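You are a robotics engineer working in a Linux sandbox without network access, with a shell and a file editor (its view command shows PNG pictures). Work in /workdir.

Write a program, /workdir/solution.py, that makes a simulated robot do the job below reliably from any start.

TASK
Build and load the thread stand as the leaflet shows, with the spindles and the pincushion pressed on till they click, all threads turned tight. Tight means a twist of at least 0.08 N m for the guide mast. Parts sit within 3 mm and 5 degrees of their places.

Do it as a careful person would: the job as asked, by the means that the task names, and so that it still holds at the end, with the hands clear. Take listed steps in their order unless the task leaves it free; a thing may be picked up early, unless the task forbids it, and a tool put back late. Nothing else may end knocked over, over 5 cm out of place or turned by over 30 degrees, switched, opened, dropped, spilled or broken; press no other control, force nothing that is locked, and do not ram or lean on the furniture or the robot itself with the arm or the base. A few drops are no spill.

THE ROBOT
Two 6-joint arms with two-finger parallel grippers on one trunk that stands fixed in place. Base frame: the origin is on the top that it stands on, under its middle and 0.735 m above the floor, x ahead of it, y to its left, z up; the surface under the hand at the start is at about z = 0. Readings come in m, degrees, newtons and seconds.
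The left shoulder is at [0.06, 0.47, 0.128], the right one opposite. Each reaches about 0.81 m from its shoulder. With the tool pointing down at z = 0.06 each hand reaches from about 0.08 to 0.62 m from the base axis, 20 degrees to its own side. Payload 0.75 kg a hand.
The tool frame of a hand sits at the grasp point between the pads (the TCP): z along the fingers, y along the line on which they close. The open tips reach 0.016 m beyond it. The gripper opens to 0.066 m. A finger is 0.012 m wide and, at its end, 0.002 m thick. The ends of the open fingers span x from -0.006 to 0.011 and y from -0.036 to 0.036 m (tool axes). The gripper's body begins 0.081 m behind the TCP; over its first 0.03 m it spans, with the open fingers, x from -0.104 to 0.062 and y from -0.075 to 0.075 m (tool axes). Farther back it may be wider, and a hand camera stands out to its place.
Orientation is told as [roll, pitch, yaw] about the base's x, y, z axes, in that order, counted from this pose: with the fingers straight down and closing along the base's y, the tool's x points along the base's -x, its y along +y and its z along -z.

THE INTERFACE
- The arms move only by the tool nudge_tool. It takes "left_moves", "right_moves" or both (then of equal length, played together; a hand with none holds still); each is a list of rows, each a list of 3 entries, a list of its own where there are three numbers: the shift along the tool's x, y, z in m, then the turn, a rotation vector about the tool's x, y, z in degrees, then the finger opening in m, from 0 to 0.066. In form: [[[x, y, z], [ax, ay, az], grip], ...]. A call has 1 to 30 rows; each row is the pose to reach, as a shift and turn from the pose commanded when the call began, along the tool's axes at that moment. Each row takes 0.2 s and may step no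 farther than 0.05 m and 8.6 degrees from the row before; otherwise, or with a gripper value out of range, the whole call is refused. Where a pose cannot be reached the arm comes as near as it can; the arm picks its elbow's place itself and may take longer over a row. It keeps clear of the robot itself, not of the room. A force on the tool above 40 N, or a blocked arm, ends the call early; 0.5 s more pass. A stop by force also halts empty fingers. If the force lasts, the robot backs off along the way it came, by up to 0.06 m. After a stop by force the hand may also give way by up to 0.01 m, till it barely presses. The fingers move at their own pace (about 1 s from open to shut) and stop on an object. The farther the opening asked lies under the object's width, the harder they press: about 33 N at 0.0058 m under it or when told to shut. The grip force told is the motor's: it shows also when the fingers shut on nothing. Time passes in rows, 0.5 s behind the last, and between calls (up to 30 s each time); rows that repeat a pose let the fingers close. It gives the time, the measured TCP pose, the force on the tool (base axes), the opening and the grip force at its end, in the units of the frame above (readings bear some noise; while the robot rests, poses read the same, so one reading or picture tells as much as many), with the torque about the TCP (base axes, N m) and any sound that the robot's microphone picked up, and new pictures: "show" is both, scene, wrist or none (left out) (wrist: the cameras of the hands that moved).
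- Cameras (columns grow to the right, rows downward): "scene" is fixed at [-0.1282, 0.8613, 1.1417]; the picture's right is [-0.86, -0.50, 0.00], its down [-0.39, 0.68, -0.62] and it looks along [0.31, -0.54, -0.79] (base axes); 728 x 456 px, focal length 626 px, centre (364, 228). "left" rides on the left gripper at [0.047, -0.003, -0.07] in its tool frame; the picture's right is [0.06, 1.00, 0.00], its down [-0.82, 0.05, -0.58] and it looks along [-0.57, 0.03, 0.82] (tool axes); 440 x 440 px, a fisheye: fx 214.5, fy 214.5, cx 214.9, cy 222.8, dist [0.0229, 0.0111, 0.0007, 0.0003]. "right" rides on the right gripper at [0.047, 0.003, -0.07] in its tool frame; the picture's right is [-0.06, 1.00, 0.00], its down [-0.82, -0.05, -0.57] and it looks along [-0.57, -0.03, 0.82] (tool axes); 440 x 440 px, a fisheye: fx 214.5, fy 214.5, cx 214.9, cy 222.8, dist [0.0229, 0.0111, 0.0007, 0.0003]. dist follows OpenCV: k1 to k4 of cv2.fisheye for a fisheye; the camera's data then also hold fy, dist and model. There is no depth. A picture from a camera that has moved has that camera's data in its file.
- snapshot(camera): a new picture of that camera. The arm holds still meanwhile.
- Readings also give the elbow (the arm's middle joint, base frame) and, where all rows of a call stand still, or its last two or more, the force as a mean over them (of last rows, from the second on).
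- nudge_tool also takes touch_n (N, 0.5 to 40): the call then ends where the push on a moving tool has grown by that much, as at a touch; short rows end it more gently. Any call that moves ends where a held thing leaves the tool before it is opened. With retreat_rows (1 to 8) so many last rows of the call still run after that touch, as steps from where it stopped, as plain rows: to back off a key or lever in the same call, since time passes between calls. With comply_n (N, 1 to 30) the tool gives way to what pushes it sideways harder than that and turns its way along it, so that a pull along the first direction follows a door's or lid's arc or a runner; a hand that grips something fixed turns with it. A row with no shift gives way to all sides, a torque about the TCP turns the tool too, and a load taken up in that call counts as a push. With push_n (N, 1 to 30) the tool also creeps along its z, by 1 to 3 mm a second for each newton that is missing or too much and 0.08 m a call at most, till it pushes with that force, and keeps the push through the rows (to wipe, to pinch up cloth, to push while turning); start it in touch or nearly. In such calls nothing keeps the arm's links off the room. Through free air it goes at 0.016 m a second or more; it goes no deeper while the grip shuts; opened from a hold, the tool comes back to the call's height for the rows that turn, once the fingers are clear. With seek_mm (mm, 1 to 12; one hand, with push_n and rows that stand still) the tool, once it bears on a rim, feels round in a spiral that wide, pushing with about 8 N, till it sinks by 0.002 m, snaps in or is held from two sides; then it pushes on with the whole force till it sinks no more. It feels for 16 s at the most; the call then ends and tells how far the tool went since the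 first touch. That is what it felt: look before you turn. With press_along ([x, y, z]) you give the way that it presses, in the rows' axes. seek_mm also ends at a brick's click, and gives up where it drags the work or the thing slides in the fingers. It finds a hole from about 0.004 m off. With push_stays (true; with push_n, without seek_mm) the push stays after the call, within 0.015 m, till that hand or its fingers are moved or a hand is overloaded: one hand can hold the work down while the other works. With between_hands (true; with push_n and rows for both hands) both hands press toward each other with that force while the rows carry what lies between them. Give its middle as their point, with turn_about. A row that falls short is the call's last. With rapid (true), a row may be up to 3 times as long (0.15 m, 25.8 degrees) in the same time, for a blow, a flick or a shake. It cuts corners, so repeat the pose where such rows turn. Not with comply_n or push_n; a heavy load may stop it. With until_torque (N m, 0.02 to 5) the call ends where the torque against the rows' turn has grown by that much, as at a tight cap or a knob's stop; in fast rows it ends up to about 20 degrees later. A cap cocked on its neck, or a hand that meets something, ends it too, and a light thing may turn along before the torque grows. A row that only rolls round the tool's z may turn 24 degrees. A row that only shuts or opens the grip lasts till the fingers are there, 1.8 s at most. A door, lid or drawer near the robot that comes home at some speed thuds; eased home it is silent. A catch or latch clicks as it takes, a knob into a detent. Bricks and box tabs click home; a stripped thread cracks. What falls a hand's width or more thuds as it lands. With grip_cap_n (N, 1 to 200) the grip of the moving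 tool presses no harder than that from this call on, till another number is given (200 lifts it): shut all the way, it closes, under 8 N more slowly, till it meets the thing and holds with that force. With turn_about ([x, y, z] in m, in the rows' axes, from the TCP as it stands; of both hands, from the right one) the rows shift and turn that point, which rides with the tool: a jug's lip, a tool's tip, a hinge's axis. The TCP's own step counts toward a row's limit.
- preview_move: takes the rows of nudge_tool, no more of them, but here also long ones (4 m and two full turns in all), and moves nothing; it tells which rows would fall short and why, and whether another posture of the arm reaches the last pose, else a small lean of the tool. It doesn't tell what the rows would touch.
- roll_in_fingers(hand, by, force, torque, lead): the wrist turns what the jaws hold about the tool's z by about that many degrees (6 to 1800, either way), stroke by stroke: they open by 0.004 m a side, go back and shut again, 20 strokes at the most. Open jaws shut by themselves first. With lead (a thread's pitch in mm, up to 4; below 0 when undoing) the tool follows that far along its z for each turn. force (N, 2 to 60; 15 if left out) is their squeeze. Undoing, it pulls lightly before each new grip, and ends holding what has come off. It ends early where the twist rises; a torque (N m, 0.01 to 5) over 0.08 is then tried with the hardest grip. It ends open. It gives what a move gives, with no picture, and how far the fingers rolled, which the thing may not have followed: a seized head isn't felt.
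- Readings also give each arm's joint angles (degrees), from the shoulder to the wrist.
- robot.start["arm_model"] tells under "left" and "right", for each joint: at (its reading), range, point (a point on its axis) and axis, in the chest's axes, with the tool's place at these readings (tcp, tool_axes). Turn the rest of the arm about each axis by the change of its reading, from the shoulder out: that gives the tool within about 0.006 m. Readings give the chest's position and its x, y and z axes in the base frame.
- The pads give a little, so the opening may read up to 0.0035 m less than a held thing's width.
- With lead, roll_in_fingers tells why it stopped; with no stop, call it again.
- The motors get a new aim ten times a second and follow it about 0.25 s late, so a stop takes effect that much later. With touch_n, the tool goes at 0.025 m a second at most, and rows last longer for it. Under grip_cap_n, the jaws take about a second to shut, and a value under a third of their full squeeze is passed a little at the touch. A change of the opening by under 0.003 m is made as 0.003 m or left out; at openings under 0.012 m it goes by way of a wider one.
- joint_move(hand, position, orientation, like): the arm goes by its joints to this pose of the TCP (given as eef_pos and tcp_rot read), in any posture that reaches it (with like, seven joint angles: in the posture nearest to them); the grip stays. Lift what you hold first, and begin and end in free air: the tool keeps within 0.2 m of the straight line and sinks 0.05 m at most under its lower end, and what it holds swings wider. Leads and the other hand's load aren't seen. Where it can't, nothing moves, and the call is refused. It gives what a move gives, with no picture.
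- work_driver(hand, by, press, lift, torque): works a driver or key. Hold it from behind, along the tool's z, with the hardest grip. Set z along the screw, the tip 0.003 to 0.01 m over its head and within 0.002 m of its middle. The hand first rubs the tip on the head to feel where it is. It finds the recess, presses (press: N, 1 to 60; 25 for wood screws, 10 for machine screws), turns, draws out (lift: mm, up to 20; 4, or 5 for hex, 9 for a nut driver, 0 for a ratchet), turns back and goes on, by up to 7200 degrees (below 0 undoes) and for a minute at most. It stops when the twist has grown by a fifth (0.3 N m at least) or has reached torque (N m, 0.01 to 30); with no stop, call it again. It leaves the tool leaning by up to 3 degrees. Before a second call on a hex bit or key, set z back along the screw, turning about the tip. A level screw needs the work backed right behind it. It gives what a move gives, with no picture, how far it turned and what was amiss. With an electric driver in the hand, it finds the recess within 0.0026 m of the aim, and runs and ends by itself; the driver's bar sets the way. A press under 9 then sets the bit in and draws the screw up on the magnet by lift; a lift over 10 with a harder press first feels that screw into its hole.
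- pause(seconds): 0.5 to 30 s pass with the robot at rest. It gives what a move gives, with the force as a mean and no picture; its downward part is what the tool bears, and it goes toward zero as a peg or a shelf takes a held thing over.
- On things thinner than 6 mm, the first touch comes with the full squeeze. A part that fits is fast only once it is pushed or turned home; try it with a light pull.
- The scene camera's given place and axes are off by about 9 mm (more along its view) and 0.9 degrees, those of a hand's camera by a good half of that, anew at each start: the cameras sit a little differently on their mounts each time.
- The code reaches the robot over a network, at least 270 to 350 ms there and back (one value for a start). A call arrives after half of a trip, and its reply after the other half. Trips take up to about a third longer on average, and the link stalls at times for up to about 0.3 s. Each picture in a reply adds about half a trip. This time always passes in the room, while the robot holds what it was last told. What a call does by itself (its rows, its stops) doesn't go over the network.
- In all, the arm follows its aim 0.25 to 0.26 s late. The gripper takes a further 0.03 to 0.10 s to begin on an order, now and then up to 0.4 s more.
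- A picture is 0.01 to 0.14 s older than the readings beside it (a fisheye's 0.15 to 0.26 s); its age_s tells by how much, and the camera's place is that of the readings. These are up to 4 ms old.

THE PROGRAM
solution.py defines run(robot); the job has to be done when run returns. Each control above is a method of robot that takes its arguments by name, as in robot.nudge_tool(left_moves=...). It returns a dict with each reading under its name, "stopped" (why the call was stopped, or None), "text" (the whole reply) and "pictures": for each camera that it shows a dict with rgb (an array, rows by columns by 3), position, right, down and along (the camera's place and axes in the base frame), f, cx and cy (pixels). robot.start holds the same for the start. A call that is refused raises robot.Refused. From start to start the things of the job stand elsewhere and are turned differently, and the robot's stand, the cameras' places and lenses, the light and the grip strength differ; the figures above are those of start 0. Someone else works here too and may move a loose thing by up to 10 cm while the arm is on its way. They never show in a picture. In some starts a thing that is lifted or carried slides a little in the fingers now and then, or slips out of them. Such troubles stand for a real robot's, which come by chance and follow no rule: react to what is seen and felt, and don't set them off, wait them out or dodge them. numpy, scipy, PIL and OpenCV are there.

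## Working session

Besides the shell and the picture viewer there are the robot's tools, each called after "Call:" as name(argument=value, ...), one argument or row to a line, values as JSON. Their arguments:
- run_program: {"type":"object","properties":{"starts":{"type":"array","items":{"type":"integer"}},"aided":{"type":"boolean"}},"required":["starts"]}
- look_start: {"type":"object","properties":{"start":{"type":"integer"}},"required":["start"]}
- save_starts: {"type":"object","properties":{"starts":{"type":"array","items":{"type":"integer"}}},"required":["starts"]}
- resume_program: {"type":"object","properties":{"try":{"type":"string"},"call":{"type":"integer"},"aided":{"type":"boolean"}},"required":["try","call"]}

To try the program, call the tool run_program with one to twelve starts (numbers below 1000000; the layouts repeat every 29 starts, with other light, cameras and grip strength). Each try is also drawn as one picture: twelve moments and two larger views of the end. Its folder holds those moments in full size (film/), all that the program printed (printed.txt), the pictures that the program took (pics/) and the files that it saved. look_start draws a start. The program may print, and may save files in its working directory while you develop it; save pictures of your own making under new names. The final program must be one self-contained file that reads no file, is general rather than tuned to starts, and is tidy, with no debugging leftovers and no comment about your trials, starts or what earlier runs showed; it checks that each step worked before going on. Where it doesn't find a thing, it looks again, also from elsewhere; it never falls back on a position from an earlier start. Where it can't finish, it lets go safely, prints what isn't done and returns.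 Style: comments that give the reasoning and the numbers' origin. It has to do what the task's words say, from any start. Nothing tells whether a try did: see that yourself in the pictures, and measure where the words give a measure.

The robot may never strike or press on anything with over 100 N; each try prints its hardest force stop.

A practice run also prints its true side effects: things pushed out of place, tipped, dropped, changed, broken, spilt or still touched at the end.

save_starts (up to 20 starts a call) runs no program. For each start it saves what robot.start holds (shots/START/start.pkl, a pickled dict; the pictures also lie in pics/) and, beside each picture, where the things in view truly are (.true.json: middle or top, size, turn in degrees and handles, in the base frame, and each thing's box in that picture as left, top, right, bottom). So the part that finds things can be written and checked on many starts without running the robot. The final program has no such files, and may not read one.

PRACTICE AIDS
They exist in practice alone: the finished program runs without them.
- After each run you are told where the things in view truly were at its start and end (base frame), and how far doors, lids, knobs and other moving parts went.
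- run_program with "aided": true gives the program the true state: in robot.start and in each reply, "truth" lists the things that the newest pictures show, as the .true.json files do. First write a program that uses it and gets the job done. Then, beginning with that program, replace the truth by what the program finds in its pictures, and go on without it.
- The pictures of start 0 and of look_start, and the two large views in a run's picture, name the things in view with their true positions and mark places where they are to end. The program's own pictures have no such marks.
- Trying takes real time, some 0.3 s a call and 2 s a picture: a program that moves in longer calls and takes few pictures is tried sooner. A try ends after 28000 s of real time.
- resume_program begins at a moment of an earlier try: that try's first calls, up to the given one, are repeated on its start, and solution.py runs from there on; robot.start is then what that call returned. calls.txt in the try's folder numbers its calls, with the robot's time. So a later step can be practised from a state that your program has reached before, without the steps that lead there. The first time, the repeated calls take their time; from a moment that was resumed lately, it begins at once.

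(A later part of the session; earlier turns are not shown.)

```bash
cd /workdir && cat src/p8_handling.py
```

```text
# ----------------------------------------------------------------------------
# Looking round, taking parts and putting them down.
# ----------------------------------------------------------------------------
# For the left hand, and mirrored for the right: x, y, z in m, yaw and lean in degrees. The
# first looks lie over all that can stand on the table; the resting hand is out of the other's way.
FIRST_LOOK = (0.27, 0.20, 0.22, 0, 25)
SURVEY = [(0.30, 0.10, 0.22, -40, 0), (0.22, 0.10, 0.21, -70, -10), (0.37, 0.12, 0.21, -15, 10),
          (0.38, 0.30, 0.22, 10, 5), (0.43, 0.43, 0.22, 20, 10), (0.28, 0.36, 0.23, -50, -15)]
REST = (0.34, 0.36, 0.26, 0, 0)
# Where to look, one after the other, for a part that the first looks don't show.
SEARCH_POINTS = [np.array([x, y, 0.02]) for x in (0.2, 0.39, 0.58) for y in (-0.45, -0.25, -0.05, 0.15, 0.33, 0.5)]
# The coloured parts come first, as they can then be left out when the pale ones are sought.
PARTS = {RACK: 1, BAR: 1, CONES[0]: 1, CONES[2]: 1, CUSHION: 1, CONES[1]: 1, BOBBINS[0]: 1, BOBBINS[2]: 1,
         BOBBINS[1]: 1, HOLDER: 3, MAST: 2, SPINDLE: 3}


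def posture(hand, x, y, z, yaw, lean):
    return pose((x, SIDE[hand] * y, z), tool_axes(SIDE[hand] * yaw * DEG, lean * DEG))


def play_in_hand(kind):
    """How far a part may sit otherwise in the hand than meant, as a twist about the pads. They fix
    where it is between them, but it can shift along them and swing about the line on which they close."""
    return np.r_[0.0012, 0.0003, 0.0015, 0.4 * DEG, 0.8 * DEG, (0.01 if kind.round else 0.4) * DEG]


def slid(in_hand, twist):
    return pose(PAD) @ from_twist(twist) @ pose(-PAD) @ in_hand


def track(load, view, camera, bumped):
    """Correct the pose of a part in the hand, and tell whether it is recognised. It is taken to have
    moved only if that explains clearly more of its edges. From one camera a slide and a swing can look
    alike; but its weight makes it slide down, and a bump makes it swing."""
    outline, back = any_shade(load.kind.outline), inverse(camera)
    expected = len(edge_profiles(view, back @ load.in_hand, outline, 1)[0])

    def fit_near(start, doubt, handicap):
        factor = np.linalg.cholesky(doubt)
        fit = fit_outlines([(view, outline)], lambda z: [back @ slid(start, factor @ z)], 6)
        return (fit.found[0] / (max(fit.seen[0], 0.7 * expected) + 3) - handicap, slid(start, factor @ fit.z),
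                factor @ np.linalg.inv(fit.weight) @ factor.T)

    play = np.diag(play_in_hand(load.kind)) ** 2
    options = [fit_near(load.in_hand, load.doubt + 0.1**2 * play + np.diag([0, 0, 0, 0, bumped * 0.3 * DEG, 0]) ** 2, 0)]
    if options[0][0] < 0.85:
        down, held_at = unit(-view.tool[2, :3] * [1, 0, 1]), apply(inverse(load.in_hand), PAD)[2]
        lowest_hold, highest_hold = min(held_at, load.kind.grip) - 0.008, 2 * load.kind.middle[2] + 0.005
        aside, sunk = MM * np.mgrid[-4:4.1, round((lowest_hold - held_at) / MM):(highest_hold - held_at) / MM].reshape(2, -1)
        shifts, leads = aside[:, None] * np.cross(EY, down) + sunk[:, None] * down, []
        # In the hand, the pincushion shows only its ball, which looks the same however it has swung.
        for angle in [0] if load.kind is CUSHION else DEG * np.r_[-40:-10:3, -10:10, 10:41:3]:
            swung = slid(load.in_hand, np.r_[0, 0, 0, angle * EY])
            poses = np.tile(swung, (len(shifts), 1, 1))
            poses[:, :3, 3] += shifts
            oddness = (0.02 * np.log1p(abs(angle) / DEG) * (0.7 if bumped else 2) + 15 * abs(aside)
                       + 0.02 * np.log1p(abs(sunk) / MM) * np.where(bumped | (sunk < 0), 2.5, 0.7))
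            merits = rough_merits(view, back @ poses, outline(apply(inverse(swung), camera[:3, 3]))) - 0.7 * oddness
            leads.append((merits.max(), poses[merits.argmax()], oddness[merits.argmax()]))
        options += [fit_near(start, load.doubt + 0.4**2 * play + np.diag([0, 0, 0, 0, DEG, 0]) ** 2, 0.04 + oddness)
                    for _, start, oddness in sorted(leads, key=lambda lead: -lead[0])[:3]]
    merit, where, doubt = max(options, key=lambda option: option[0])
    if DEBUG: DEBUG("note", "in hand", load.kind.name, (to_twist(pose(-PAD) @ where @ inverse(load.in_hand) @ pose(PAD)) * [1e3, 1e3, 1e3, 57, 57, 57]).round(1), "%.2f %.2f" % (options[0][0], merit))
    if merit > 0.42:
        load.in_hand, load.doubt = where, doubt
    return merit > 0.42


class Handler(Rig):
    def __init__(self, robot):
        super().__init__(robot)
        self.scene = Scene(self.calibration)
        self.racked = list(RACK_SLOTS)
        self.lost_at = None  # where the part that went missing last was
        self.eyes = []  # from where the last searching looks were taken
        self.mounted = {}  # by the number of its step, each part that was let go in its place
        self.done = set()  # the steps whose result was heard, felt or seen

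    # Moving.

    def other(self, arm):
        return self.arms["left" if arm.hand == "right" else "right"]

    def check(self, arm, stopped=None):
        """Raise if the last move was stopped, or if the load is no longer between the fingers."""
        if arm.load is not None and arm.width < 0.4 * arm.load.kind.width:
            name, arm.load, self.lost_at = arm.load.kind.name, None, arm.tool[:3, 3]
            raise Trouble(f"the {name} slipped out of the {arm.hand} hand")
        if stopped:
            raise Trouble(f"the {arm.hand} hand was stopped: {stopped}")

    def travel(self, arm, goal):
        things, arm.jitter = self.scene.things + [Thing(HAND, self.other(arm).tool)], np.eye(4)
        self.check(arm, arm.follow(route(self.scene, arm, goal, things) + [goal]))

    def move(self, arm, goal, step):
        self.check(arm, arm.line(goal, step))

    def lift(self, arm, rise):
        self.move(arm, shifted(arm.tool, rise * UP), 0.008)

    def creep_down(self, arm, goal, point, depth, within=0.001, spin=False):
        """Creep till a point of the tool is right over where it is at the goal, and then down through
        there to this depth, or till it meets something. Gives the depth that it got to."""
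        behind, forces, centred = 0.0, [arm.force[2]], False  # behind: by how much it has failed to sink as told
        for count in range(50):
            miss, turned = arm.miss(goal, point), spin * yaw_of(goal @ inverse(arm.tool))
            off = norm(miss[:2]) + 0.11 * abs(turned) + 1e-6  # only the bar can be turned amiss; its holes are 0.11 m out
            centred = centred or behind > 0.001 or miss[2] > -0.0022 and off < within * (1 + count / 20)
            # The vertical force reads steadily to about 1 N as long as the hand keeps sinking. Past
            # the goal, friction on a chamfer may have to be overcome.
            push = 5 if miss[2] > 0.0012 else 2.5
            meets = arm.force[2] > (np.median(forces) + push if behind > 0.001 else max(forces[0], 0) + 12)
            if centred and miss[2] > depth or behind > 0.0035 + 0.001 * push or meets:
                break
            sink = 0.0008 if centred else np.clip(-miss[2] - 0.0016, -0.0008, 0.0013)
            # Farther down, a chamfer may be guiding it, so only a large offset is worked against.
            gain = 0.7 * (1 if not centred or miss[2] < -0.0008 else max(0, 1 - 0.0012 / off))
            forces.append(arm.force[2])
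            self.check(arm, arm.creep(point, np.r_[gain * np.clip(miss[:2], -0.002, 0.002), -sink], gain * turned))
            behind = max(0.0, behind + sink - (arm.miss(goal, point)[2] - miss[2])) * (miss[2] > -0.004)
            if DEBUG: DEBUG("learn", "creep", arm.miss(goal, point) / MM, "behind %.1f" % (behind / MM), centred, arm.force)
        return arm.miss(goal, point)[2]

    def settle(self, arm, goal, point=PAD, depth=-0.0005, within=0.001):
        """Come down to a pose, the last 5 mm by creeping."""
        self.move(arm, arm.poised(goal, point, 0.005), 0.005)
        return self.creep_down(arm, goal, point, depth, within)

    def rest(self, arm):
        goal = posture(arm.hand, *REST)
        if norm(arm.miss(goal)) > 0.04:
            self.travel(arm, goal)

    def use(self, hand):
        self.rest(self.other(self.arms[hand]))
        return self.arms[hand]

    # Looking.

    def loads(self):
        return [Thing(arm.load.kind, arm.tool @ arm.load.in_hand) for arm in self.arms.values() if arm.load]

    def learn(self, view, share=0.5):
        """Let a view improve the calibration by the mat and the plate, or else by one of them.
        Tells whether it shows the plate where that is taken to be."""
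        self.calibration.locate(view)
        clear = masked(view, self.loads() + [thing for thing in self.scene.things if thing.kind not in (PLATE, POST, FOOT)])
        mat, plate = [Mark("mat", mat_outline, clear)], [Mark("plate", plate_outline, clear)]
        fast = [thing for number, thing in self.mounted.items() if number in self.done]
        plate += [Mark("plate", outline, masked(view, self.loads())) for outline in self.scene.landmarks(view.camera[:3, 3], fast)]
        shown = (self.calibration.learn(view, mat + plate, share) or self.calibration.learn(view, plate, 0.7)
                 or self.calibration.learn(view, mat, share))
        self.scene.update()
        eye = apply(inverse(self.scene.plate.pose), view.camera[:3, 3])
        view.faces_plate = sum(mark.view.shows(view.pixels(apply(self.scene.plate.pose, mark.outline(eye)[:, :3]))).sum()
                               for mark in plate) > 30
        view.shows_plate = "plate" in shown
        return view.shows_plate

    def see(self, arm):
        view = self.look(arm.hand)
        self.learn(view)
        arm.jitter = view.jitter
        return view

    def see_point(self, point, earlier=()):
        """A new view of a point by the empty hand that is best placed for it, or None."""
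        eyes = self.eyes[-4:] + [view.camera[:3, 3] for view in earlier]
        options = [(*viewpoint(self.scene, hand, point, eyes), hand) for hand, arm in self.arms.items() if not arm.load]
        cost, tool, hand = min(options, key=lambda option: option[0] + 2 * norm(self.arms[option[2]].tool[:3, 3] - point))
        if not np.isfinite(cost):
            return None
        arm = self.use(hand)
        arm.grip = OPEN
        self.eyes.append((tool @ self.calibration.camera_in_tool(hand))[:3, 3])
        self.travel(arm, tool)
        return self.see(arm)

    def survey(self):
        """Calibrate both arms, and find the mat, the base and the easel."""
        views = []
        self.move(self.arms["right"], posture("right", *REST), 0.04)
        for hand, arm in self.arms.items():
            for yaw in (0, -25, 25):  # the fingers have to stand out against what lies behind them
                self.move(arm, posture(hand, *FIRST_LOOK) @ pose(rotation=about_z(yaw * DEG)), 0.04)
                fingers = []
                for opening in (0.025, 0.045, OPEN):
                    arm.set_grip(opening)
                    fingers.append(self.look(hand))
                if self.calibration.learn_mount(fingers):
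                    break
            views.append(fingers[-1])
            for numbers in SURVEY:
                self.move(arm, posture(hand, *numbers), 0.04)
                views.append(self.look(hand))
            self.move(arm, posture(hand, *REST), 0.04)
        self.orient(views)
        return views

    def orient(self, views):
        """The mat alone gives a rough calibration, good enough to find the base. As one of its edges
        can be mistaken, the filter then starts again with both, till the views agree."""
        calibration, fresh = self.calibration, copy.deepcopy(self.calibration)
        guess = best_rectangle(from_above(views, MAT_TOP, darkness)[0], MAT_HALF, 0.05, DEG * np.arange(-99, -80, 3))
        calibration.doubt("mat", 0.02, 0.03, guess)
        for view in views:
            calibration.learn(view, [Mark("mat", mat_outline, view)], 0.7)
        # The mat is grey, so it tells each camera's colour cast.
        grid = apply(self.scene.mat, np.mgrid[-1:1:20j, -1:1:20j, 0:1].reshape(3, -1).T * np.r_[MAT_HALF, 0])
        for view in views:
            calibration.locate(view)
        for hand, white in self.white.items():
            greys = np.vstack([view.colours(view.pixels(grid))[view.shows(view.pixels(grid))] for view in views if view.hand == hand])
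            white[:] = np.median(greys / (greys.mean(1, keepdims=True) + 1e-3), 0)
        guesses = calibration.state[calibration.FLAT["mat"]], plate_place(views)
        self.scene.things.append(self.scene.plate)
        for attempt in range(4):
            calibration.state, calibration.covariance = fresh.state.copy(), fresh.covariance.copy()
            for name, guess in zip(("mat", "plate"), guesses):
                calibration.doubt(name, 0.012, 0.04, guess)
            for view in views:
                view.jitter = np.eye(4)
            shown = [view.hand for view in views[attempt:] + views[:attempt] if self.learn(view, 0.7)]
            self.note("orient", attempt, shown.count("left"), shown.count("right"))
            if min(shown.count(hand) for hand in SIDE) >= 3:
                break
        else:
            raise Trouble("the views don't agree on where the mat and the base are")
        for view in views:
            calibration.locate(view)
        self.scene.things.append(Thing(EASEL, easel_pose(views, self.scene.mat)))

    def missing(self, kind):
        return PARTS[kind] - len(self.scene.all(kind)) - sum(bool(arm.load and arm.load.kind is kind) for arm in self.arms.values())

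    def take_stock(self, views):
        """Enter the missing parts that the views show; gives places where others may be."""
        hints = []
        for kind in PARTS:
            for merit, where in self.scene.find(kind, views, self.missing(kind)) if self.missing(kind) > 0 else ():
                thing = Thing(kind, where)
                self.note("found", kind.name, thing.middle / MM, "tilt %.0f merit %.2f" % (thing.tilt / DEG, merit))
                if merit < SURE:
                    hints += [thing.middle] * bool(merit > 0.6 * SURE)
                    continue
                self.scene.things.append(thing)
                for post_kind, x in self.racked if kind is RACK else ():
                    self.scene.things.append(Thing(post_kind, None))
                    self.scene.things[-1].carrier, self.scene.things[-1].seat = thing, pose((x, 0, RACK_FLOOR))
                self.scene.update()
        return hints

    def search(self, views=(), near=None):
        """Look round till all parts are known: first near where one was lost, then at what
        might be one, then all over the table, where the least has been seen first."""
        views, points, tried = list(views), list(SEARCH_POINTS), []
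        hints = self.take_stock(views) if views else [] if near is None else [np.r_[near[:2], 0.02]]
        while any(self.missing(kind) > 0 for kind in PARTS) and points:
            hints = [hint for hint in hints if sum(norm(hint - other) < 0.03 for other in tried) < 1]
            if near is None:
                points.sort(key=lambda point: -min([norm((view.camera[:3, 3] - point)[:2]) for view in views], default=0) - point[0] - self.search_bias(point))
            else:
                points.sort(key=lambda point: norm(point - near))
            tried.append(hints[0] if hints and len(tried) < 2 * (len(SEARCH_POINTS) - len(points)) + 3 else points.pop(0))
            view = self.see_point(tried[-1], views)
            if view is not None:
                views.append(view)
                hints = self.take_stock(views)

    def search_bias(self, point):
        """The parts of a kind lie together: the pale ones to the left, the coloured to the right."""
        return 0.5 * any(self.missing(kind) > 0 and (point[1] > 0.1) == (kind in (HOLDER, BAR, RACK)) for kind in PARTS)

    def lose(self, thing, reason):
        """Strike a part from the scene, so that it is looked for again; gives the trouble to raise."""
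        self.scene.forget(thing)
        self.lost_at = thing.middle
        return Trouble(reason)

    def sight(self, arm, thing):
        """Look at a loose part from where the hand is and correct its pose; raise if it is gone."""
        view, anchor = self.see(arm), thing.carrier or thing
        clear = masked(view, self.loads() + [post for post in self.scene.things if post.carrier is anchor])
        views = [clear] if anchor.kind is RACK else views_of(thing.middle, [clear], self.scene.without(thing))
        merit, where = self.scene.identify(anchor.kind, views, anchor.middle[:2], 0.004, yaw_of(anchor.pose), anchor.pose)
        self.note("sight", anchor.kind.name, (apply(where, anchor.kind.middle) - anchor.middle) / MM, "tilt %.0f merit %.2f" % (angle_between(where[:3, 2], UP) / DEG, merit))
        if DEBUG and views: DEBUG("picture", views[0], where, anchor.kind)
        # To be believed at the very place where it is expected, it needn't show so clearly.
        if merit < SURE - 0.1 * (norm(apply(where, anchor.kind.middle) - anchor.middle) < 0.003):
            raise self.lose(anchor, f"the {anchor.kind.name} is no longer where it was")
        anchor.pose = where
        self.scene.update()
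        return view

    def sight_load(self, arm, view, bumped=False):
        """Correct the pose of the part in a hand; tells whether the view shows it."""
        load, view = arm.load, masked(view, [])
        near = apply(load.in_hand, load.kind.points)
        view.cover(apply(view.tool, near[near[:, 2] < PAD[2]]), free=1)  # the fingers lie behind that end
        shown = track(load, view, self.calibration.camera_in_tool(arm.hand), bumped)
        if DEBUG: DEBUG("picture", view, view.tool @ load.in_hand, load.kind)
        return shown

    def inspect(self, arm):
        """Measure how a rod sits in the hand. It is a mirror, so its foot shows only against the white table."""
        self.use(arm.hand)
        for tool in itertools.islice(backdrops(self.scene, arm), 3):
            self.travel(arm, tool)
            if self.sight_load(arm, self.see(arm), bumped=True):
                return
        raise Trouble(f"the {arm.load.kind.name} can't be made out in the {arm.hand} hand")

    def shifted_in_hand(self, arm, view):
        """Whether the top of a rod, which is near the camera and always shows well, has moved in the
        picture. If so, it gives a first idea of how the rod sits now."""
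        load, trial, view = arm.load, copy.copy(arm.load), masked(view, [])
        points = apply(trial.in_hand, trial.kind.points)
        view.cover(apply(view.tool, points[points[:, 2] > 0]))
        view.cover(apply(view.tool, points[points[:, 2] < -0.003]), free=1)
        if not track(trial, view, self.calibration.camera_in_tool(arm.hand), True):
            return True
        tops = [view.pixels(apply(view.tool @ rod.in_hand, 2 * rod.kind.middle)) for rod in (trial, load)]
        self.note("top moved %.1f px" % norm(tops[0] - tops[1]))
        if norm(tops[0] - tops[1]) > 8:
            load.in_hand, load.doubt = trial.in_hand, load.doubt + np.diag(play_in_hand(load.kind)) ** 2
        return norm(tops[0] - tops[1]) > 1.5

    # Taking and putting down.

    def pick(self, move):
        arm, thing, kind = self.use(move.hand), move.thing, move.thing.kind
        tool = pick_station(self.scene, arm.hand, thing, move.hold)[1]
        arm.grip, rise, planned = pick_opening(thing), pick_rise(thing), tool
        self.travel(arm, shifted(tool, rise * UP))
        for last in (False, True):
            self.sight(arm, thing)
            tool = turned_like(kind, thing.pose, move.hold, tool)
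            if norm(tool[:3, 3] - planned[:3, 3]) > 0.012 or norm(to_twist(inverse(tool) @ planned)[3:]) > 12 * DEG:
                self.move(arm, shifted(planned, rise * UP), 0.012)
                raise Trouble(f"the {kind.name} lies otherwise than it seemed")
            self.settle(arm, tool) if last else self.move(arm, shifted(tool, 0.02 * UP), 0.009)
        self.note("pick", kind.name, arm.hand, arm.miss(tool, PAD) / MM, "lean %.0f" % (angle_between(tool[:3, 2], -UP) / DEG))
        if norm(arm.miss(tool, PAD)) < 0.005:
            arm.set_grip(0)
        if not -0.0035 < arm.width - kind.width < 0.004:
            width = arm.width
            self.let_go(arm, pick_opening(thing), rise)
            raise Trouble(f"the fingers met {width / MM:.0f} mm instead of the {kind.name}")
        # The pads have drawn the part to their middle and its axis into their plane.
        in_hand = inverse(arm.tool) @ thing.pose
        grip = apply(in_hand, apply(move.hold, PAD) * UP)
        rotation = turn_onto(in_hand[:3, 2], in_hand[:3, 2] * [1, 0, 1]) @ in_hand[:3, :3]
        if not kind.round:
            rotation = turn_onto(rotation[:, 1], np.sign(rotation[1, 1]) * EY) @ rotation
        thing.in_hand = pose(grip * [1, 0, 1], rotation) @ pose(-apply(move.hold, PAD) * UP)
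        thing.doubt = np.diag(play_in_hand(kind)) ** 2
        if thing.carrier is not None and thing.carrier.kind is RACK:
            self.racked.remove((kind, thing.seat[0, 3]))
        thing.carrier, arm.load = None, thing
        self.scene.forget(thing)
        self.lift(arm, rise)
        foot = thing.in_hand[2, 3]
        (self.shifted_in_hand if kind in RODS else self.sight_load)(arm, self.see(arm))
        if thing.in_hand[2, 3] > foot + 0.008:  # it has slid down in the fingers
            self.lift(arm, thing.in_hand[2, 3] - foot)
        return arm

    def let_go(self, arm, opening, rise, pushing=True):
        """Stop pushing, open the fingers where they are and draw the hand up."""
        if pushing:
            arm.bear(0)
        arm.set_grip(opening)
        thing, arm.load = arm.load, None
        if thing is not None:
            thing.pose = arm.tool @ thing.in_hand
            self.scene.things.append(thing)
        self.lift(arm, rise)

    def station(self, arm, goal):
        """The cost and the tool's pose for setting the load down at a goal."""
        raised = goal._replace(where=shifted(goal.where, 0.002 * UP))  # a slide in the fingers may have used up the tips' room
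        return place_station(self.scene, arm.hand, arm.load, inverse(arm.load.in_hand), raised)

    def carry(self, arm, goal):
        """Bring the load over its goal; gives the tool's pose at the goal."""
        cost, tool = self.station(arm, goal)
        if not np.isfinite(cost):
            raise Trouble(f"the {arm.load.kind.name} is held so that it can't be put in its place")
        self.travel(self.use(arm.hand), shifted(tool, goal.rise * UP))
        return tool

    def put_down(self, arm, goal):
        thing = arm.load
        tool = self.carry(arm, goal)
        for last in (False, True):
            self.sight_load(arm, self.see(arm))
            where = self.scene.rested(thing.kind, apply(goal.where, thing.kind.middle)[:2], goal.where[:3, :3])
            tool = turned_like(thing.kind, where, inverse(thing.in_hand), tool)
            self.settle(arm, tool, PAD, 0.006, 0.003) if last else self.move(arm, shifted(tool, 0.02 * UP), 0.009)
        self.note("put down", thing.kind.name, arm.miss(tool) / MM)
        self.let_go(arm, pick_opening(thing), goal.rise)
        thing.pose = self.scene.rested(thing.kind, thing.middle[:2], goal.where[:3, :3])
        self.sight(arm, thing)

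    def stow(self, arm):
        """Put down what a hand holds, in the steadiest way that its hold allows."""
        thing = arm.load
        thing.pose = arm.tool @ thing.in_hand
        for tilt in sorted([0.0, *thing.kind.rests], reverse=thing.kind in RODS):
            goals, costs = free_spots(self.scene, thing, tilt, {arm.hand}, ())
            costs = [cost + self.station(arm, goal)[0] for cost, goal in zip(costs, goals)]
            if np.isfinite(costs).any():
                return self.put_down(arm, goals[np.argmin(costs)])
        raise Trouble(f"the {arm.hand} hand finds no place to put down the {thing.kind.name}")

    def set_aside(self, thing, hand, keep_out=()):
        """Put a part upright, or nearer to that, where this hand can take it well."""
        # One that is upside down is first let go a little short of lying on its side.
        move = NO_MOVE
        for tilt in [0.0] * (thing.tilt < 135 * DEG) + [rest + 17 * DEG for rest in thing.kind.rests[:1] if thing.tilt > 50 * DEG]:
            for hands in ({hand}, set(SIDE)) if move is NO_MOVE else ():
                if move.cost > 5:
                    spots = free_spots(self.scene, thing, tilt, hands, keep_out)
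                    move = min(move, best_move(self.scene, thing, *spots), key=lambda move: move.cost)
        if move is NO_MOVE:
            raise self.lose(thing.carrier or thing, f"no hand can move the {thing.kind.name} as it seems to lie")
        self.note("aside", thing.kind.name, move.hand, thing.middle / MM, move.goal.where[:3, 3] / MM, "%.1f" % move.cost)
        self.put_down(self.pick(move), move.goal)

    def note(self, *words):
        self.robot.note(*words)
```

```bash
cd /workdir && cat src/p9_job.py
```

```text
# ----------------------------------------------------------------------------
# The job, in the leaflet's order.
# ----------------------------------------------------------------------------
# place: where the part's foot ends on the plate; entry: how far over that it first meets what
# it goes on; dip: from how much deeper it is surely on that; catch: how far off it may be
# to slide on, from the bores' clearance and the chamfers.
Step = namedtuple("Step", "kind place entry dip catch")
SPINDLE_DEPTH, SPINDLE_HEIGHT, MAST_SHOULDER = 0.010, 0.080, 0.136
STEPS = ([Step(MAST, stud, 0.009, 0.0022, 0.0009) for stud in STUDS]
         + [Step(CUSHION, PEG, 0.009, 0.003, 0.0009)]
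         + [Step(SPINDLE, hole - SPINDLE_DEPTH * UP, SPINDLE_DEPTH, 0.0035, 0.0009) for hole in HOLES]
         + [Step(HOLDER, hole, SPINDLE_HEIGHT, 0.0045, 0.0012) for hole in HOLES]
         + [Step(cone, hole + 0.003 * UP, SPINDLE_HEIGHT - 0.003, 0.005, 0.004) for cone, hole in zip(CONES, HOLES)]
         + [Step(bobbin, pin, 0.016, 0.0045, 0.0009) for bobbin, pin in zip(BOBBINS, PINS)]
         + [Step(BAR, np.mean(STUDS, 0) + MAST_SHOULDER * UP, 0.013, 0.009, 0.0012)])
CLICKING = [number for number, step in enumerate(STEPS) if step.kind in (CUSHION, SPINDLE)]
ATTEMPTS, PECKS = 12, 7
TIGHT = 0.1  # N m; the task asks for 0.08, and the reading is good to a few hundredths
THREAD_PITCH = 0.001  # the studs are M6
THREAD_TURN = 1400 * DEG  # a mast starts on its thread 4 mm over the plate; what stops it sooner is not its seat
STROKE = 150 * DEG  # to either side of the last joint's middle


class Builder(Handler):
    def __init__(self, robot):
        super().__init__(robot)
        self.plate_lost = False
        self.screwed = {}  # by the number of its step, how far each mast has been turned

    def call(self, name, **arguments):
        """A snap tells that the part under the working hand went home, a pop that it came loose again."""
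        reply = super().call(name, **arguments)
        for sound in re.findall("snap|click|pop", str(reply.get("heard"))):
            number = min(CLICKING, key=lambda number: min(
                norm((arm.tool[:3, 3] - self.goal(STEPS[number]).where[:3, 3])[:2]) for arm in self.arms.values()))
            (self.done.discard if sound == "pop" else self.done.add)(number)
        return reply

    def goal(self, step):
        return Goal(self.scene.plate.pose @ pose(step.place), step.entry + 0.035, FINE_SPAN)

    # The base.

    def sight_plate(self, arm):
        """A view of the base; raise if that has gone."""
        view = self.see(arm)
        if view.faces_plate and not view.shows_plate:
            self.calibration.doubt("plate", 0.008, 0.05)
            if not self.learn(view, 0.7):
                self.plate_lost = True
                raise Trouble("the base is no longer where it was")
        return view

    def seek_plate(self):
        """Look at the base from several sides. If it has been moved, it is still about the same way round."""
        views, middle, last = [], self.scene.plate.middle, yaw_of(self.scene.plate.pose)
        for offset in ((0, 0.08), (0, -0.08), (0.1, 0), (0, 0.2), (0, -0.2), (-0.1, 0)):
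            views += filter(None, [self.see_point(middle + [*offset, 0], views)])
            if len(views) >= 3 and sum(view.shows_plate for view in views) < 2:
                x, y, yaw = plate_place(views)
                self.calibration.doubt("plate", 0.012, 0.05, (x, y, last + wrap(2 * (yaw - last)) / 2))
                self.scene.update()
                if any([self.learn(view, 0.75) for view in views]):  # once one view has fixed it, the others need show less
                    for view in [view for view in views if not view.shows_plate]:
                        self.learn(view)
            if sum(view.shows_plate for view in views) >= 2:
                self.plate_lost = False
                return
        raise Trouble("the base isn't found")

    def arrange_plate(self):
        """Slide the base, with the way cleared first, till the left hand reaches both studs."""
        for _ in range(12):
            if awkwardness(self.scene, self.scene.plate.pose) < 1:
                return
            slide = best_slide(self.scene)
            self.note("slide to", slide.path[-1][:2, 3] / MM, yaw_of(slide.path[-1]) / DEG, [t.kind.name for t in slide.blockers], awkwardness(self.scene, slide.path[-1]))
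            for thing in slide.blockers:
                self.set_aside(thing, "left", [Thing(PLATE, where) for where in slide.path])
            self.slide(slide)
        raise Trouble("the base doesn't stay where it is slid to")

    def slide(self, slide):
        plate = self.scene.plate
        for hand, (width, hold) in slide.grips.items():
            arm = self.use(hand) if hand == "left" else self.arms[hand]
            arm.grip = width + PICK_GAP
            self.travel(arm, shifted(plate.pose @ hold, 0.06 * UP))
            self.sight_plate(arm)
            self.move(arm, shifted(plate.pose @ hold, 0.02 * UP), 0.009)
            self.sight_plate(arm)
            self.settle(arm, plate.pose @ hold)
            self.note("handle", hand, arm.miss(plate.pose @ hold) / MM)
        for hand, (width, _) in slide.grips.items():
            self.arms[hand].set_grip(0)
        held = all(self.arms[hand].width > 0.4 * width for hand, (width, _) in slide.grips.items())
        if held:
            start, end = plate.pose, slide.path[-1]
            count = 2 + int((1 + 0.4 * slide.bent) * norm(end[:3, 3] - start[:3, 3]) / 0.006 + abs(wrap(yaw_of(end) - yaw_of(start))) / (2.5 * DEG))
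            holds = {hand: inverse(start) @ arm.tool for hand, arm in self.arms.items()}
            path = plate_path(start, end, slide.bent, count)[1:] + [end]
            self.follow({hand: [where @ hold for where in path] for hand, hold in holds.items()})
            # The two hands tell where the base has got to.
            before, after = (np.array([apply(where, PAD) for where in tools])[:, :2]
                             for tools in (holds.values(), [arm.tool for arm in self.arms.values()]))
            yaw = np.angle(complex(*(after[0] - after[1])) / complex(*(before[0] - before[1])))
            self.calibration.doubt("plate", 0.005, 0.05, (*(after.mean(0) - about_z(yaw)[:2, :2] @ before.mean(0)), yaw))
            self.scene.update()
        for hand, (width, _) in slide.grips.items():
            self.let_go(self.arms[hand], width + PICK_GAP, 0.06)
        for arm in self.arms.values():
            self.sight_plate(arm)
        self.note("slid", plate.pose[:2, 3] / MM, yaw_of(plate.pose) / DEG, held)

    # Mounting a part.

    def fetch(self, step):
        """Take a part for this step in a hold in which it can be mounted; one that no hand can
        take so is first set down upright, or handed on by way of the table."""
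        for hops in range(5):
            things, goal = self.scene.loose(step.kind), self.goal(step)
            if not things:
                raise Trouble(f"no {step.kind.name} is found")
            move = min((best_move(self.scene, thing, [goal]) for thing in things), key=lambda move: move.cost)
            ideal, hand = min((cost + place_station(self.scene, hand, things[0], hold, goal)[0], hand)
                              for hand in SIDE for cost, hold in holds_of(step.kind, range(-40, 41, 10)))
            self.note("fetch", step.kind.name, move.hand, "%.1f/%.1f" % (move.cost, ideal))
            if move.cost < ideal + 3 + 3 * hops:
                return self.pick(move)
            if not np.isfinite(ideal):
                break
            self.set_aside(min(things, key=lambda thing: thing.tilt), hand)
        raise Trouble(f"no hand can bring the {step.kind.name} to its place")

    def thread_on(self, arm, number):
        """Bring the load over its stud, hole or pin and onto it. The gears' play, which no reading
        shows, is as large as the bores' clearance. So the part is set down gently, and each time
        that it meets a rim, again a little farther out along a spiral."""
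        load, kind, step, tool, unseen = arm.load, arm.load.kind, STEPS[number], None, 0

        def aimed(peck, height):
            radius = (0.55 + 0.15 * (self.scene.retries % 4)) * step.catch * np.sqrt(peck)
            angle = 137.5 * DEG * (peck + PECKS * self.scene.retries)
            aim = flat_pose(radius * np.cos(angle), radius * np.sin(angle), 3 * radius * np.sin(1.7 * angle), step.entry + height)
            return turned_like(kind, self.goal(step).where @ aim, inverse(load.in_hand), tool)

        for peck in range(PECKS):
            if tool is None:
                if kind in RODS:
                    self.inspect(arm)
                tool = self.carry(arm, self.goal(step))
                view = self.sight_plate(arm)
                if kind not in RODS:
                    self.sight_load(arm, view)
            self.move(arm, aimed(peck, 0.016), 0.005)
            view = self.sight_plate(arm)
            if kind in RODS and self.shifted_in_hand(arm, view):
                tool = None
                continue
            unseen = 0 if kind in RODS or self.sight_load(arm, view, bumped=peck > 0) else unseen + 1
            if unseen > 2:
                raise Trouble(f"the {kind.name} can't be made out in the {arm.hand} hand")
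            foot = load.in_hand[:3, 3]
            self.move(arm, arm.poised(aimed(peck, 0), foot, 0.005), 0.004)
            self.sight_plate(arm)
            sunk = self.creep_down(arm, aimed(peck, 0), foot, step.dip + 0.003, step.catch / 3, not kind.round)
            self.note("peck", kind.name, peck, (inverse(self.goal(step).where) @ arm.tool @ load.in_hand)[:2, 3] / MM, "sunk %.1f" % (sunk / MM), arm.force)
            if sunk > step.dip:
                return
            self.lift(arm, 0.022)
        self.calibration.doubt("plate", 0.002, 0.01)
        raise Trouble(f"the {kind.name} doesn't go on")

    def screw(self, arm, number):
        """Turn a mast that the hand holds on the wrist's axis, stroke by stroke. Once it bears,
        it is turned on till the pads slip on it, which they do at about 0.2 N m."""
        for _ in range(12):
            angle = arm.roll_to(STROKE)
            bears = "torque" in (arm.roll(angle, THREAD_PITCH * angle / (2 * np.pi), until_torque=TIGHT)["stopped"] or "")
            self.screwed[number] += angle - arm.roll_to(STROKE)
            self.note("stroke", "%.0f" % (self.screwed[number] / DEG), bears, arm.width)
            arm.set_grip(MAST.width + RELEASE_GAP)
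            arm.roll(arm.roll_to(-STROKE))
            arm.set_grip(0)
            if arm.width < MAST.width - 0.002:  # it is at the pads' edge
                break
            if bears:
                twists = [arm.roll(25 * DEG, step=8 * DEG)[arm.hand + "_wrist_torque"][2] for _ in range(4)]
                self.screwed[number] += 100 * DEG
                self.note("twists", twists)
                if sorted(np.abs(twists))[-2] > TIGHT and self.screwed[number] > THREAD_TURN and arm.width > MAST.width - 0.002:
                    self.done.add(number)
                    break
        arm.set_grip(MAST.width + RELEASE_GAP)
        self.lift(arm, 0.07)
        self.calibration.doubt("plate", 0.004, 0.02)
        self.sight_plate(arm)

    def press(self, arm, number, point, forces):
        """Push ever harder till it clicks, or till the hand sinks with no click."""
        top = arm.tool[2, 3]
        for force in forces:
            if number not in self.done and arm.tool[2, 3] > top - 0.007:
                arm.bear(force, point)
                self.note("press", force, "%.1f" % ((top - arm.tool[2, 3]) / MM), arm.force, number in self.done)

    def seat(self, number, thing):
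        """Enter a part as being in its place."""
        thing.carrier, thing.seat = self.scene.plate, pose(STEPS[number].place)
        self.mounted[number], self.screwed[number] = thing, 0.0
        self.scene.things = self.scene.without(thing) + [thing]
        self.scene.update()

    def mount(self, number):
        step, kind = STEPS[number], STEPS[number].kind
        arm = next((arm for arm in self.arms.values() if arm.load), None) or self.fetch(step)
        self.thread_on(arm, number)
        thing, foot = arm.load, arm.load.in_hand[:3, 3]
        home = shifted(arm.tool, (self.goal(step).where[2, 3] - apply(arm.tool, foot)[2]) * UP)
        if kind in CONES:
            # It creeps over the holder's top, as it would ram that if it were a little off.
            if self.settle(arm, shifted(home, 0.03 * UP), foot, 0.012) < 0.007:
                raise Trouble(f"the {kind.name} sticks on its holder")
        elif kind not in (MAST, HOLDER):
            if self.creep_down(arm, home, foot, 0.007, np.inf) > 0.007 and kind is BAR:
                raise Trouble("the guide bar finds nothing to rest on")
            if number in CLICKING:
                self.press(arm, number, foot, (8, 12, 16, 20))
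            if arm.miss(home)[2] < -0.008 and number not in self.done:
                raise Trouble(f"the {kind.name} sticks on its way down")
        self.note("down", kind.name, arm.miss(home) / MM, arm.force)
        if kind is MAST:
            arm.bear(3, foot)
        if kind is MAST and thing.in_hand[2, 2] < -np.cos(5 * DEG):
            arm.load = None
            self.seat(number, thing)
            self.screw(arm, number)
        else:
            # A holder or a cone fits so closely that the hand would pry the spindle loose; it slides home by itself.
            self.let_go(arm, kind.width + RELEASE_GAP, 0.07, pushing=kind not in (HOLDER, *CONES))
            self.calibration.doubt("plate", 0.001, 0.005)
            self.seat(number, thing)
        return arm

    def reach_for(self, thing, holds, opening):
        """Bring the better hand close over a mounted part; gives it and its pose at one of the holds."""
        tools = np.vstack([spun(thing.kind, thing.pose) @ hold for hold in holds])
        cost, index, hand = min((*best_station(self.scene, hand, tools, opening, 0.05, self.scene.without(thing), limit=FINE_SPAN), hand)
                                for hand in SIDE)
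        if not np.isfinite(cost):
            raise Trouble(f"no hand reaches the {thing.kind.name}")
        arm, hold = self.use(hand), inverse(thing.pose) @ tools[index]
        arm.grip = max(opening, 0.03)
        self.travel(arm, shifted(thing.pose @ hold, 0.05 * UP))
        for height in (0.025, 0.012):
            views = views_of(thing.middle, [self.sight_plate(arm)], self.scene.without(thing))
            # Till it is fast, it may lean in its seat.
            where, merit = fit_pose(thing.kind, views, thing.pose, 0.0012, 0.0005, 1.5 * DEG)
            self.note("reach", thing.kind.name, (apply(where, 2 * thing.kind.middle) - apply(thing.pose, 2 * thing.kind.middle)) / MM, "%.2f" % merit)
            grip = apply(hold, PAD) * UP
            tool = shifted(thing.pose @ hold, (merit > SURE) * (apply(where, grip) - apply(thing.pose, grip)) * [1, 1, 0])
            self.move(arm, shifted(tool, height * UP), 0.005)
        return arm, tool

    def press_on_top(self, number):
        """Press with the shut fingertips, as a part that needs more than their friction slides in them."""
        thing = self.mounted[number]
        arm, tool = self.reach_for(thing, [holding(2 * thing.kind.middle[2], lean * DEG, TIPS) for lean in (0, 15, -15)], 0.0)
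        arm.set_grip(0)
        self.settle(arm, shifted(tool, 0.002 * UP), TIPS, 0.008, 0.0005)
        self.press(arm, number, TIPS, (8, 13, 18, 23, 28, 33))
        arm.bear(0)
        self.lift(arm, 0.04)

    def confirm(self, number, views):
        """Raise unless a part is seen in its place; while there is doubt, it is looked at from other sides.
        Its height shows only in its size, and so less well."""
        thing = self.mounted[number]
        for more in (True, True, False):
            near = views_of(thing.middle, views, self.scene.without(thing))
            where, merit = fit_pose(thing.kind, near, thing.pose, 0.0008, 0.0015, 0.7 * DEG, 0 if thing.kind.round else 0.3 * DEG)
            self.note("seated", thing.kind.name, (where[:3, 3] - thing.pose[:3, 3]) / MM, "%.2f" % merit)
            if DEBUG and near: DEBUG("picture", near[0], where, thing.kind)
            if merit > SURE and norm((where[:3, 3] - thing.pose[:3, 3]) * [1, 1, 0.4]) < 0.003:
                return
            views = views + list(filter(None, [self.see_point(thing.middle, views)] if more else []))
        raise self.lose(self.mounted.pop(number), f"the {thing.kind.name} isn't in its place")

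    def advance(self, number):
        """Do what is still to be done of a step."""
        kind, arm = STEPS[number].kind, min(self.arms.values(), key=lambda arm: arm.tool[2, 3])
        if number not in self.mounted:
            if kind is MAST and not self.loads():
                self.arrange_plate()
            arm = self.mount(number)
        if number in self.done:
            return
        thing = self.mounted[number]
        if kind is MAST:
            arm, tool = self.reach_for(thing, [hold for _, hold in holds_of(MAST, [0])], 0.03)
            self.settle(arm, tool)
            arm.set_grip(0)
            self.screw(arm, number)
        elif number in CLICKING:
            self.press_on_top(number)
        if number in self.done:
            return
        self.confirm(number, [self.sight_plate(arm)])
        if kind is MAST or number in CLICKING:
            raise Trouble(f"the {kind.name} isn't fast")
        self.done.add(number)

    def back_off(self):
        """Get the hands up from whatever they are near."""
        for arm in self.arms.values():
            if arm.load is None:
                arm.set_grip(min(arm.width + PICK_GAP, OPEN))
            points = placed([arm.tool], bulk(arm.width, arm.load))[0]
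            near = [thing.points[:, 2].max() for thing in self.scene.things if thing.kind not in (POST, EASEL)
                    and thing.distance(points).min() < 0.006]
            rise = max(near, default=MAT_TOP) + 0.015 - points[:, 2].min()
            if rise > 0:
                self.lift(arm, max(0.01, rise))

    def recover(self, number):
        """Find again what is lost, and put down a part that is of no use for the step as it is held."""
        step, lost_at = STEPS[number], self.lost_at
        self.back_off()
        if self.plate_lost:
            self.seek_plate()
        for arm in self.arms.values():
            regrip = step.kind not in RODS and self.scene.retries % 3 == 0
            if arm.load and (regrip or arm.load.kind is not step.kind or not np.isfinite(self.station(arm, self.goal(step))[0])):
                self.stow(arm)
        # A part that was lost over its place may have fallen into it.
        if (self.missing(step.kind) > 0 and number not in self.mounted and lost_at is not None
                and norm((lost_at - self.goal(step).where[:3, 3])[:2]) < 0.04):
            self.seat(number, Thing(step.kind, None))
            with contextlib.suppress(Trouble):
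                self.confirm(number, [])
        self.search(near=lost_at)

    def next_step(self):
        """The first step that is not done; but a rod in the hand, which can't stand by itself, goes first."""
        waiting = sorted(set(range(len(STEPS))) - self.done)
        rods = [arm.load.kind for arm in self.arms.values() if arm.load and arm.load.kind in RODS]
        return next((number for number in waiting if STEPS[number].kind in rods and number not in self.mounted), waiting[0])

    def build(self):
        failures, upset = [0] * len(STEPS), False
        while len(self.done) < len(STEPS):
            number = self.next_step()
            self.scene.retries = failures[number]
            try:
                if upset or any(load.kind is not STEPS[number].kind for load in self.loads()):
                    self.recover(number)
                upset = False
                self.advance(number)
                if DEBUG: DEBUG("step", self, number)
            except Trouble as trouble:
                print(f"{STEPS[number].kind.name}: {trouble}")
                self.note("TROUBLE", trouble)
                if DEBUG: DEBUG("trouble", self, number)
                failures[number], upset = failures[number] + 1, True
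                if failures[number] == ATTEMPTS:
                    raise

    def clear_hands(self):
        with contextlib.suppress(Trouble):
            self.back_off()
        for arm in self.arms.values():
            with contextlib.suppress(Trouble):
                if arm.load:
                    self.stow(arm)
                self.rest(arm)


def run(robot):
    builder = Builder(robot)
    try:
        builder.search(builder.survey())
        builder.build()
        print("The thread stand is built and loaded.")
    except Trouble as trouble:
        print(f"Given up: {trouble}. Not done:",
              ", ".join(step.kind.name for number, step in enumerate(STEPS) if number not in builder.done))
    builder.clear_hands()
```

```bash
cd /workdir && cat src/p0_head.py src/p4_motion.py; cat solution.py; cat rods.py; cat t117.py
```

```text
"""Builds and loads the thread stand, in the order of its leaflet: two masts are screwed onto the
studs, the pincushion and three spindles are pressed on till they click, and the cone holders, the
cones, the bobbins and the guide bar are put on.

The arms are soft and their readings some degrees off, while the parts fit within a millimetre.
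So the hands' cameras calibrate the arms all the time, against the mat and the stand's base, and
each part is looked at before it is taken, in the hand and in its place. What goes wrong raises
Trouble; the hands then back off, look round for whatever is missing, and try the step again.
"""
# ----------------------------------------------------------------------------
# Moving the arms. All poses here are true poses; the calibration turns them
# into joint readings, and a model of the soft servos turns those into commands.
# ----------------------------------------------------------------------------
OPEN = 0.066
PAD = np.array([0.003, 0.0, 0.011])  # where the pads hold: in their middle, 5 mm from their ends
TIPS = np.array([0.003, 0.0, 0.016])
# Friction leaves a soft joint up to PLAY short of its aim in the way that it last moved.
PLAY = DEG * np.array([0.09, 0.68, 0.22, 0.04, 0.06, 0.02])
# The servos' stiffness in N m per radian, from how far the joints give when the tool pushes.
STIFFNESS = np.array([43, 265, 227, 10, 37, 10])
MAX_ROWS = 30
# A row may step 0.05 m and 8.6 degrees; taking up the play needs the rest.
ROW_SHIFT, ROW_TURN = 0.028, 4.8 * DEG


class Arm:
    def __init__(self, rig, hand):
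        self.rig, self.hand = rig, hand
        self.slack = np.zeros(6)  # how much of the play each command has taken up
        self.aim = self.sent = None  # the joints last aimed at, and the pose sent for them
        self.jitter = np.eye(4)  # by how much the latest picture put the tool off the calibration's model
        self.grip = OPEN
        self.load = None

    @property
    def joints(self):
        return joints_for(self.hand, tool_reading(self.rig.reply, self.hand))

    @property
    def tool(self):
        return self.rig.calibration.tool(self.hand, self.joints) @ self.jitter

    def joints_at(self, tool):
        return self.rig.calibration.joints(self.hand, tool @ inverse(self.jitter))

    @property
    def width(self):
        return self.rig.reply[self.hand + "_width"]

    @property
    def force(self):
        return np.array(self.rig.reply[self.hand + "_ft_force"])

    def command(self, joints, slack):
        """The pose to ask for, for the joints to come to rest so. The arm's weight pulls the
        shoulder down by about 2.2 degrees for each m of reach, and the elbow by 0.4."""
        reach = norm((apply(forward(self.hand, joints), -0.1 * UP) - SHOULDER[self.hand])[:2])
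        return forward(self.hand, joints - DEG * np.array([0, 2.2 * reach, 0.4, 0, 0, 0]) + slack)

    def anchor(self):
        """Take it that nothing pushes on the arm: what is left of the last aim is then an
        error of the model, and the next rows make up for it."""
        self.aim = self.joints
        self.sent = self.command(self.aim, self.slack)

    def _row(self, origin):
        self.sent = self.command(self.aim, self.slack)
        twist = to_twist(inverse(origin) @ self.sent)
        return [list(twist[:3]), list(twist[3:] / DEG), self.grip]

    def rows(self, path):
        """A row for each pose, with the friction's play taken up."""
        self.anchor()
        origin, rows = self.sent, []
        for tool in path:
            aim = self.joints_at(tool)
            change, self.aim = wrap(aim - self.aim), aim
            # The play is taken up faster than the joint moves, but not at once.
            self.slack = np.clip(self.slack + 6 * change, -PLAY, PLAY)
            rows.append(self._row(origin))
        return rows

    def bear(self, force, point=PAD):
        """Aim the joints so that a point of the tool pushes straight down with this force. A plain
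        move down would also push it outward, as the soft joints give way unevenly."""
        if self.sent is None:
            self.anchor()
        joints, origin, rows = self.joints, self.sent, []
        heights = [apply(forward(self.hand, joints + 1e-4 * e), point)[2] for e in [*np.eye(6), np.zeros(6)]]
        give = -force * (heights[:6] - heights[6]) / 1e-4 / STIFFNESS
        first, last = np.r_[self.aim, self.slack], np.r_[joints + give, np.clip(give, -PLAY, PLAY)]
        for both in np.linspace(first, last, 3 + int(abs(last - first).max() / DEG))[1:]:
            self.aim, self.slack = both[:6], both[6:]
            rows.append(self._row(origin))
        return self.nudge(rows[:MAX_ROWS])

    def nudge(self, rows, **options):
        reply = self.rig.call("nudge_tool", **{self.hand + "_moves": rows}, **options)
        if reply["stopped"]:
            self.sent = None
        return reply

    def follow(self, path, **options):
        return self.rig.follow({self.hand: path}, **options)

    def line(self, goal, step=0.02, **options):
        """Move straight to a pose, step m a row, and ease in over the last rows."""
        path = between(self.tool, goal, min(step, ROW_SHIFT), ROW_TURN)
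        before = path[-2] if len(path) > 1 else self.tool
        return self.follow(path[:-1] + between(before, goal, step / 2.5, ROW_TURN / 2.5), **options)

    def fine_turns(self, tool, point, shift, spin=0.0):
        """The turns of the last four joints that shift a point of the tool and spin it about the
        vertical. The first two have too much play for fine moves; the price is a slight tilt."""
        joints = self.joints_at(tool)
        here, *near = (forward(self.hand, joints + 1e-4 * e) for e in [np.zeros(6), *np.eye(6)[2:]])
        effects = [np.r_[apply(there, point) - apply(here, point), yaw_of(there @ inverse(here))] for there in near]
        return np.r_[0, 0, 1e-4 * np.linalg.solve(np.transpose(effects), np.r_[shift, spin])]

    def poised(self, tool, point, height):
        """The pose from which creeping down by this height ends in the given one."""
        joints = self.joints_at(tool) + self.fine_turns(tool, point, height * UP)
        return self.rig.calibration.tool(self.hand, joints) @ self.jitter

    def creep(self, point, shift, spin=0.0):
        """A step of a millimetre or so. Any longer move ends about a millimetre off, at random."""
        if self.sent is None:
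            self.anchor()
        turns = self.fine_turns(self.tool, point, shift, spin)
        self.aim, self.slack = self.aim + turns, np.clip(self.slack + 4 * turns, -PLAY, PLAY) * [0, 0, 1, 1, 1, 1]
        return self.nudge([self._row(self.sent)])["stopped"]

    def miss(self, goal, point=(0, 0, 0)):
        """From where a point of the tool is to where it would be at the goal."""
        return apply(goal, point) - apply(self.tool, point)

    def hold_still(self, rows=1, **options):
        return self.nudge([[[0, 0, 0], [0, 0, 0], self.grip]] * rows, **options)

    def roll(self, angle, sink=0.0, step=23 * DEG, **options):
        """Turn the last joint alone, clockwise as the camera looks, and sink along its axis."""
        count = int(np.ceil(abs(angle) / step)) or 1
        self.sent = None
        return self.nudge([[[0, 0, sink * part], [0, 0, angle / DEG * part], self.grip]
                           for part in np.arange(1, count + 1) / count], **options)

    def roll_to(self, end):
        """The roll that brings the last joint to this angle from its middle."""
        return end + SIDE[self.hand] * self.joints[5]

    def set_grip(self, opening, **options):
        self.grip = float(np.clip(opening, 0, OPEN))
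        return self.hold_still(**options)


class Rig:
    """The robot, its calibration and its latest readings."""

    def __init__(self, robot):
        self.robot, self.reply = robot, dict(robot.start)
        self.calibration = Calibration(robot.start)
        self.arms = {hand: Arm(self, hand) for hand in SIDE}
        self.white = {hand: np.ones(3) for hand in SIDE}  # what grey looks like to each camera

    def call(self, name, **arguments):
        try:
            reply = getattr(self.robot, name)(**arguments)
        except self.robot.Refused as refusal:
            raise Trouble(f"the robot refused a move: {refusal}") from refusal
        self.reply.update(reply)
        return reply

    def follow(self, paths, **options):
        """Move one hand or both along poses; gives the reason if the robot stopped on the way."""
        for first in range(0, min(map(len, paths.values())), MAX_ROWS):
            moves = {hand + "_moves": self.arms[hand].rows(path[first:first + MAX_ROWS])
                     for hand, path in paths.items()}
            stopped = self.call("nudge_tool", **moves, **options)["stopped"]
            if stopped:
                for hand in paths:
                    self.arms[hand].sent = None
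                return stopped
        return None

    def look(self, hand):
        picture = self.robot.snapshot(camera=hand)["pictures"][hand]
        view = View(hand, picture, self.arms[hand].width, self.calibration.mount[hand])
        view.white = self.white[hand]
        self.calibration.locate(view)
        return view


import sys
sys.path.insert(0,'/workdir')
import dev
from dev import *
def drop(b,kind,number,rng):
    step=STEPS[number]; goal=b.goal(step)
    things=[t for t in b.scene.loose(kind)]
    move=min((best_move(b.scene,t,[Goal(flat_pose(.3,.17,0,.023),.045,FULL_SPAN)._replace(where=flat_pose(.3,.2,0,.1))]) for t in things),key=lambda m:m.cost)
    arm=b.pick(move)
    b.inspect(arm)
    tool=arm.tool.copy(); tool[:3,3]=[rng.uniform(.22,.38),rng.uniform(.05,.28),.075+kind.grip+.01]
    tool[:3,:3]=tool_axes(-30*DEG,0)
    path=route(b.scene,arm,tool,b.scene.things)+[tool]
    k=int(rng.uniform(.1,1)*len(path))
    arm.follow(path[:max(k-2,1)])
    arm.grip=arm.width+.01; arm.load=None
    arm.follow(path[max(k-2,1):k+1] or [path[-1]])
    at=arm.tool[:3,3]; b.note('dropped',kind.name,at/MM); print('dropped',kind.name,b.robot.n,at/MM)
    b.lift(arm,.03)
    V=[]
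    for i in range(3): V+=filter(None,[b.see_point(np.r_[at[:2],.02],V)])
def run(robot):
    b=Builder(Spy(robot)); dev.DEBUG=hook(b.robot); rng=np.random.default_rng(start_no())
    b.search(b.survey())
    for kind,n in ((SPINDLE,3),(MAST,0),(SPINDLE,4)):
        try: drop(b,kind,n,rng)
        except Trouble as t: print('T',t)
        except Exception: print(traceback.format_exc()[-600:])
    save(b,f'dropped_{b.robot.n}')
    for p in SEARCH_POINTS:
        if p[1]>-.1:
            try: b.see_point(p)
            except Trouble as t: print('T',t)
    b.robot.snapshot(camera='scene')
    save(b,f'looked_{b.robot.n}')
from dev import *
import re as _re
RUNS=(0,1,3,4,7,8,10,13,16)
def dataset(s):
    f=f'/workdir/v/rods_{s}.pkl'
    if not os.path.exists(f):
        run=f'036_start{s}'; L=read_log('/workdir/runs/'+run); b=cp(run+'/cp_looked*')
        last=max(int(x) for x in _re.findall(r'dropped \w+ (\d+)',open(f'/workdir/runs/{run}/printed.txt').read()))
        if s==1: last=104
        V=views_from(b,run,[n for n,name,k,r in L if name=='snapshot' and n>last and k['camera']!='scene'])
        for v in V: b.learn(v)
        for v in V: b.calibration.locate(v)
        T=[(MAST if 'mast' in t['name'] else SPINDLE,np.array(t['centre']),t['yaw'],t['tilt']) for t in L[-1][3]['truth'] if ('spindle' in t['name'] or 'mast' in t['name']) and not(abs(t['centre'][0]-.469)<.006 and round(t['centre'][2],3) in(.058,.088))]
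        pickle.dump((b,V,T),open(f,'wb'))
    b,V,T=pickle.load(open(f,'rb')); b.note=lambda *a:None
    return b,V,T
from rods import *
for s in map(int,sys.argv[1:]):
    b,V0,T=dataset(s); sc=b.scene
    print(s,[(k.name[:2],np.int32(c*1e3).tolist(),t) for k,c,y,t in T])
    for V in (V0[:1],V0[:3],V0[3:7],V0):
      for kind in RODS:
        t0=time.time(); out=[]
        for m,wh in sc.find(kind,V,3):
            c=apply(wh,kind.middle); near=min(T,key=lambda t:norm(t[1]-c)); d=norm(c-near[1])
            if m>.4: out.append('%s%s %.2f %s'%('U' if wh[2,2]>.5 else 'L','' if d<.025 else str(np.int32(c*1e3).tolist()),m,'FALSE' if d>.045 else 'ok' if near[0] is kind and d<.025 else 'other'))
        print('   ',len(V),kind.name[:2],out,'%.0fs'%(time.time()-t0))
```

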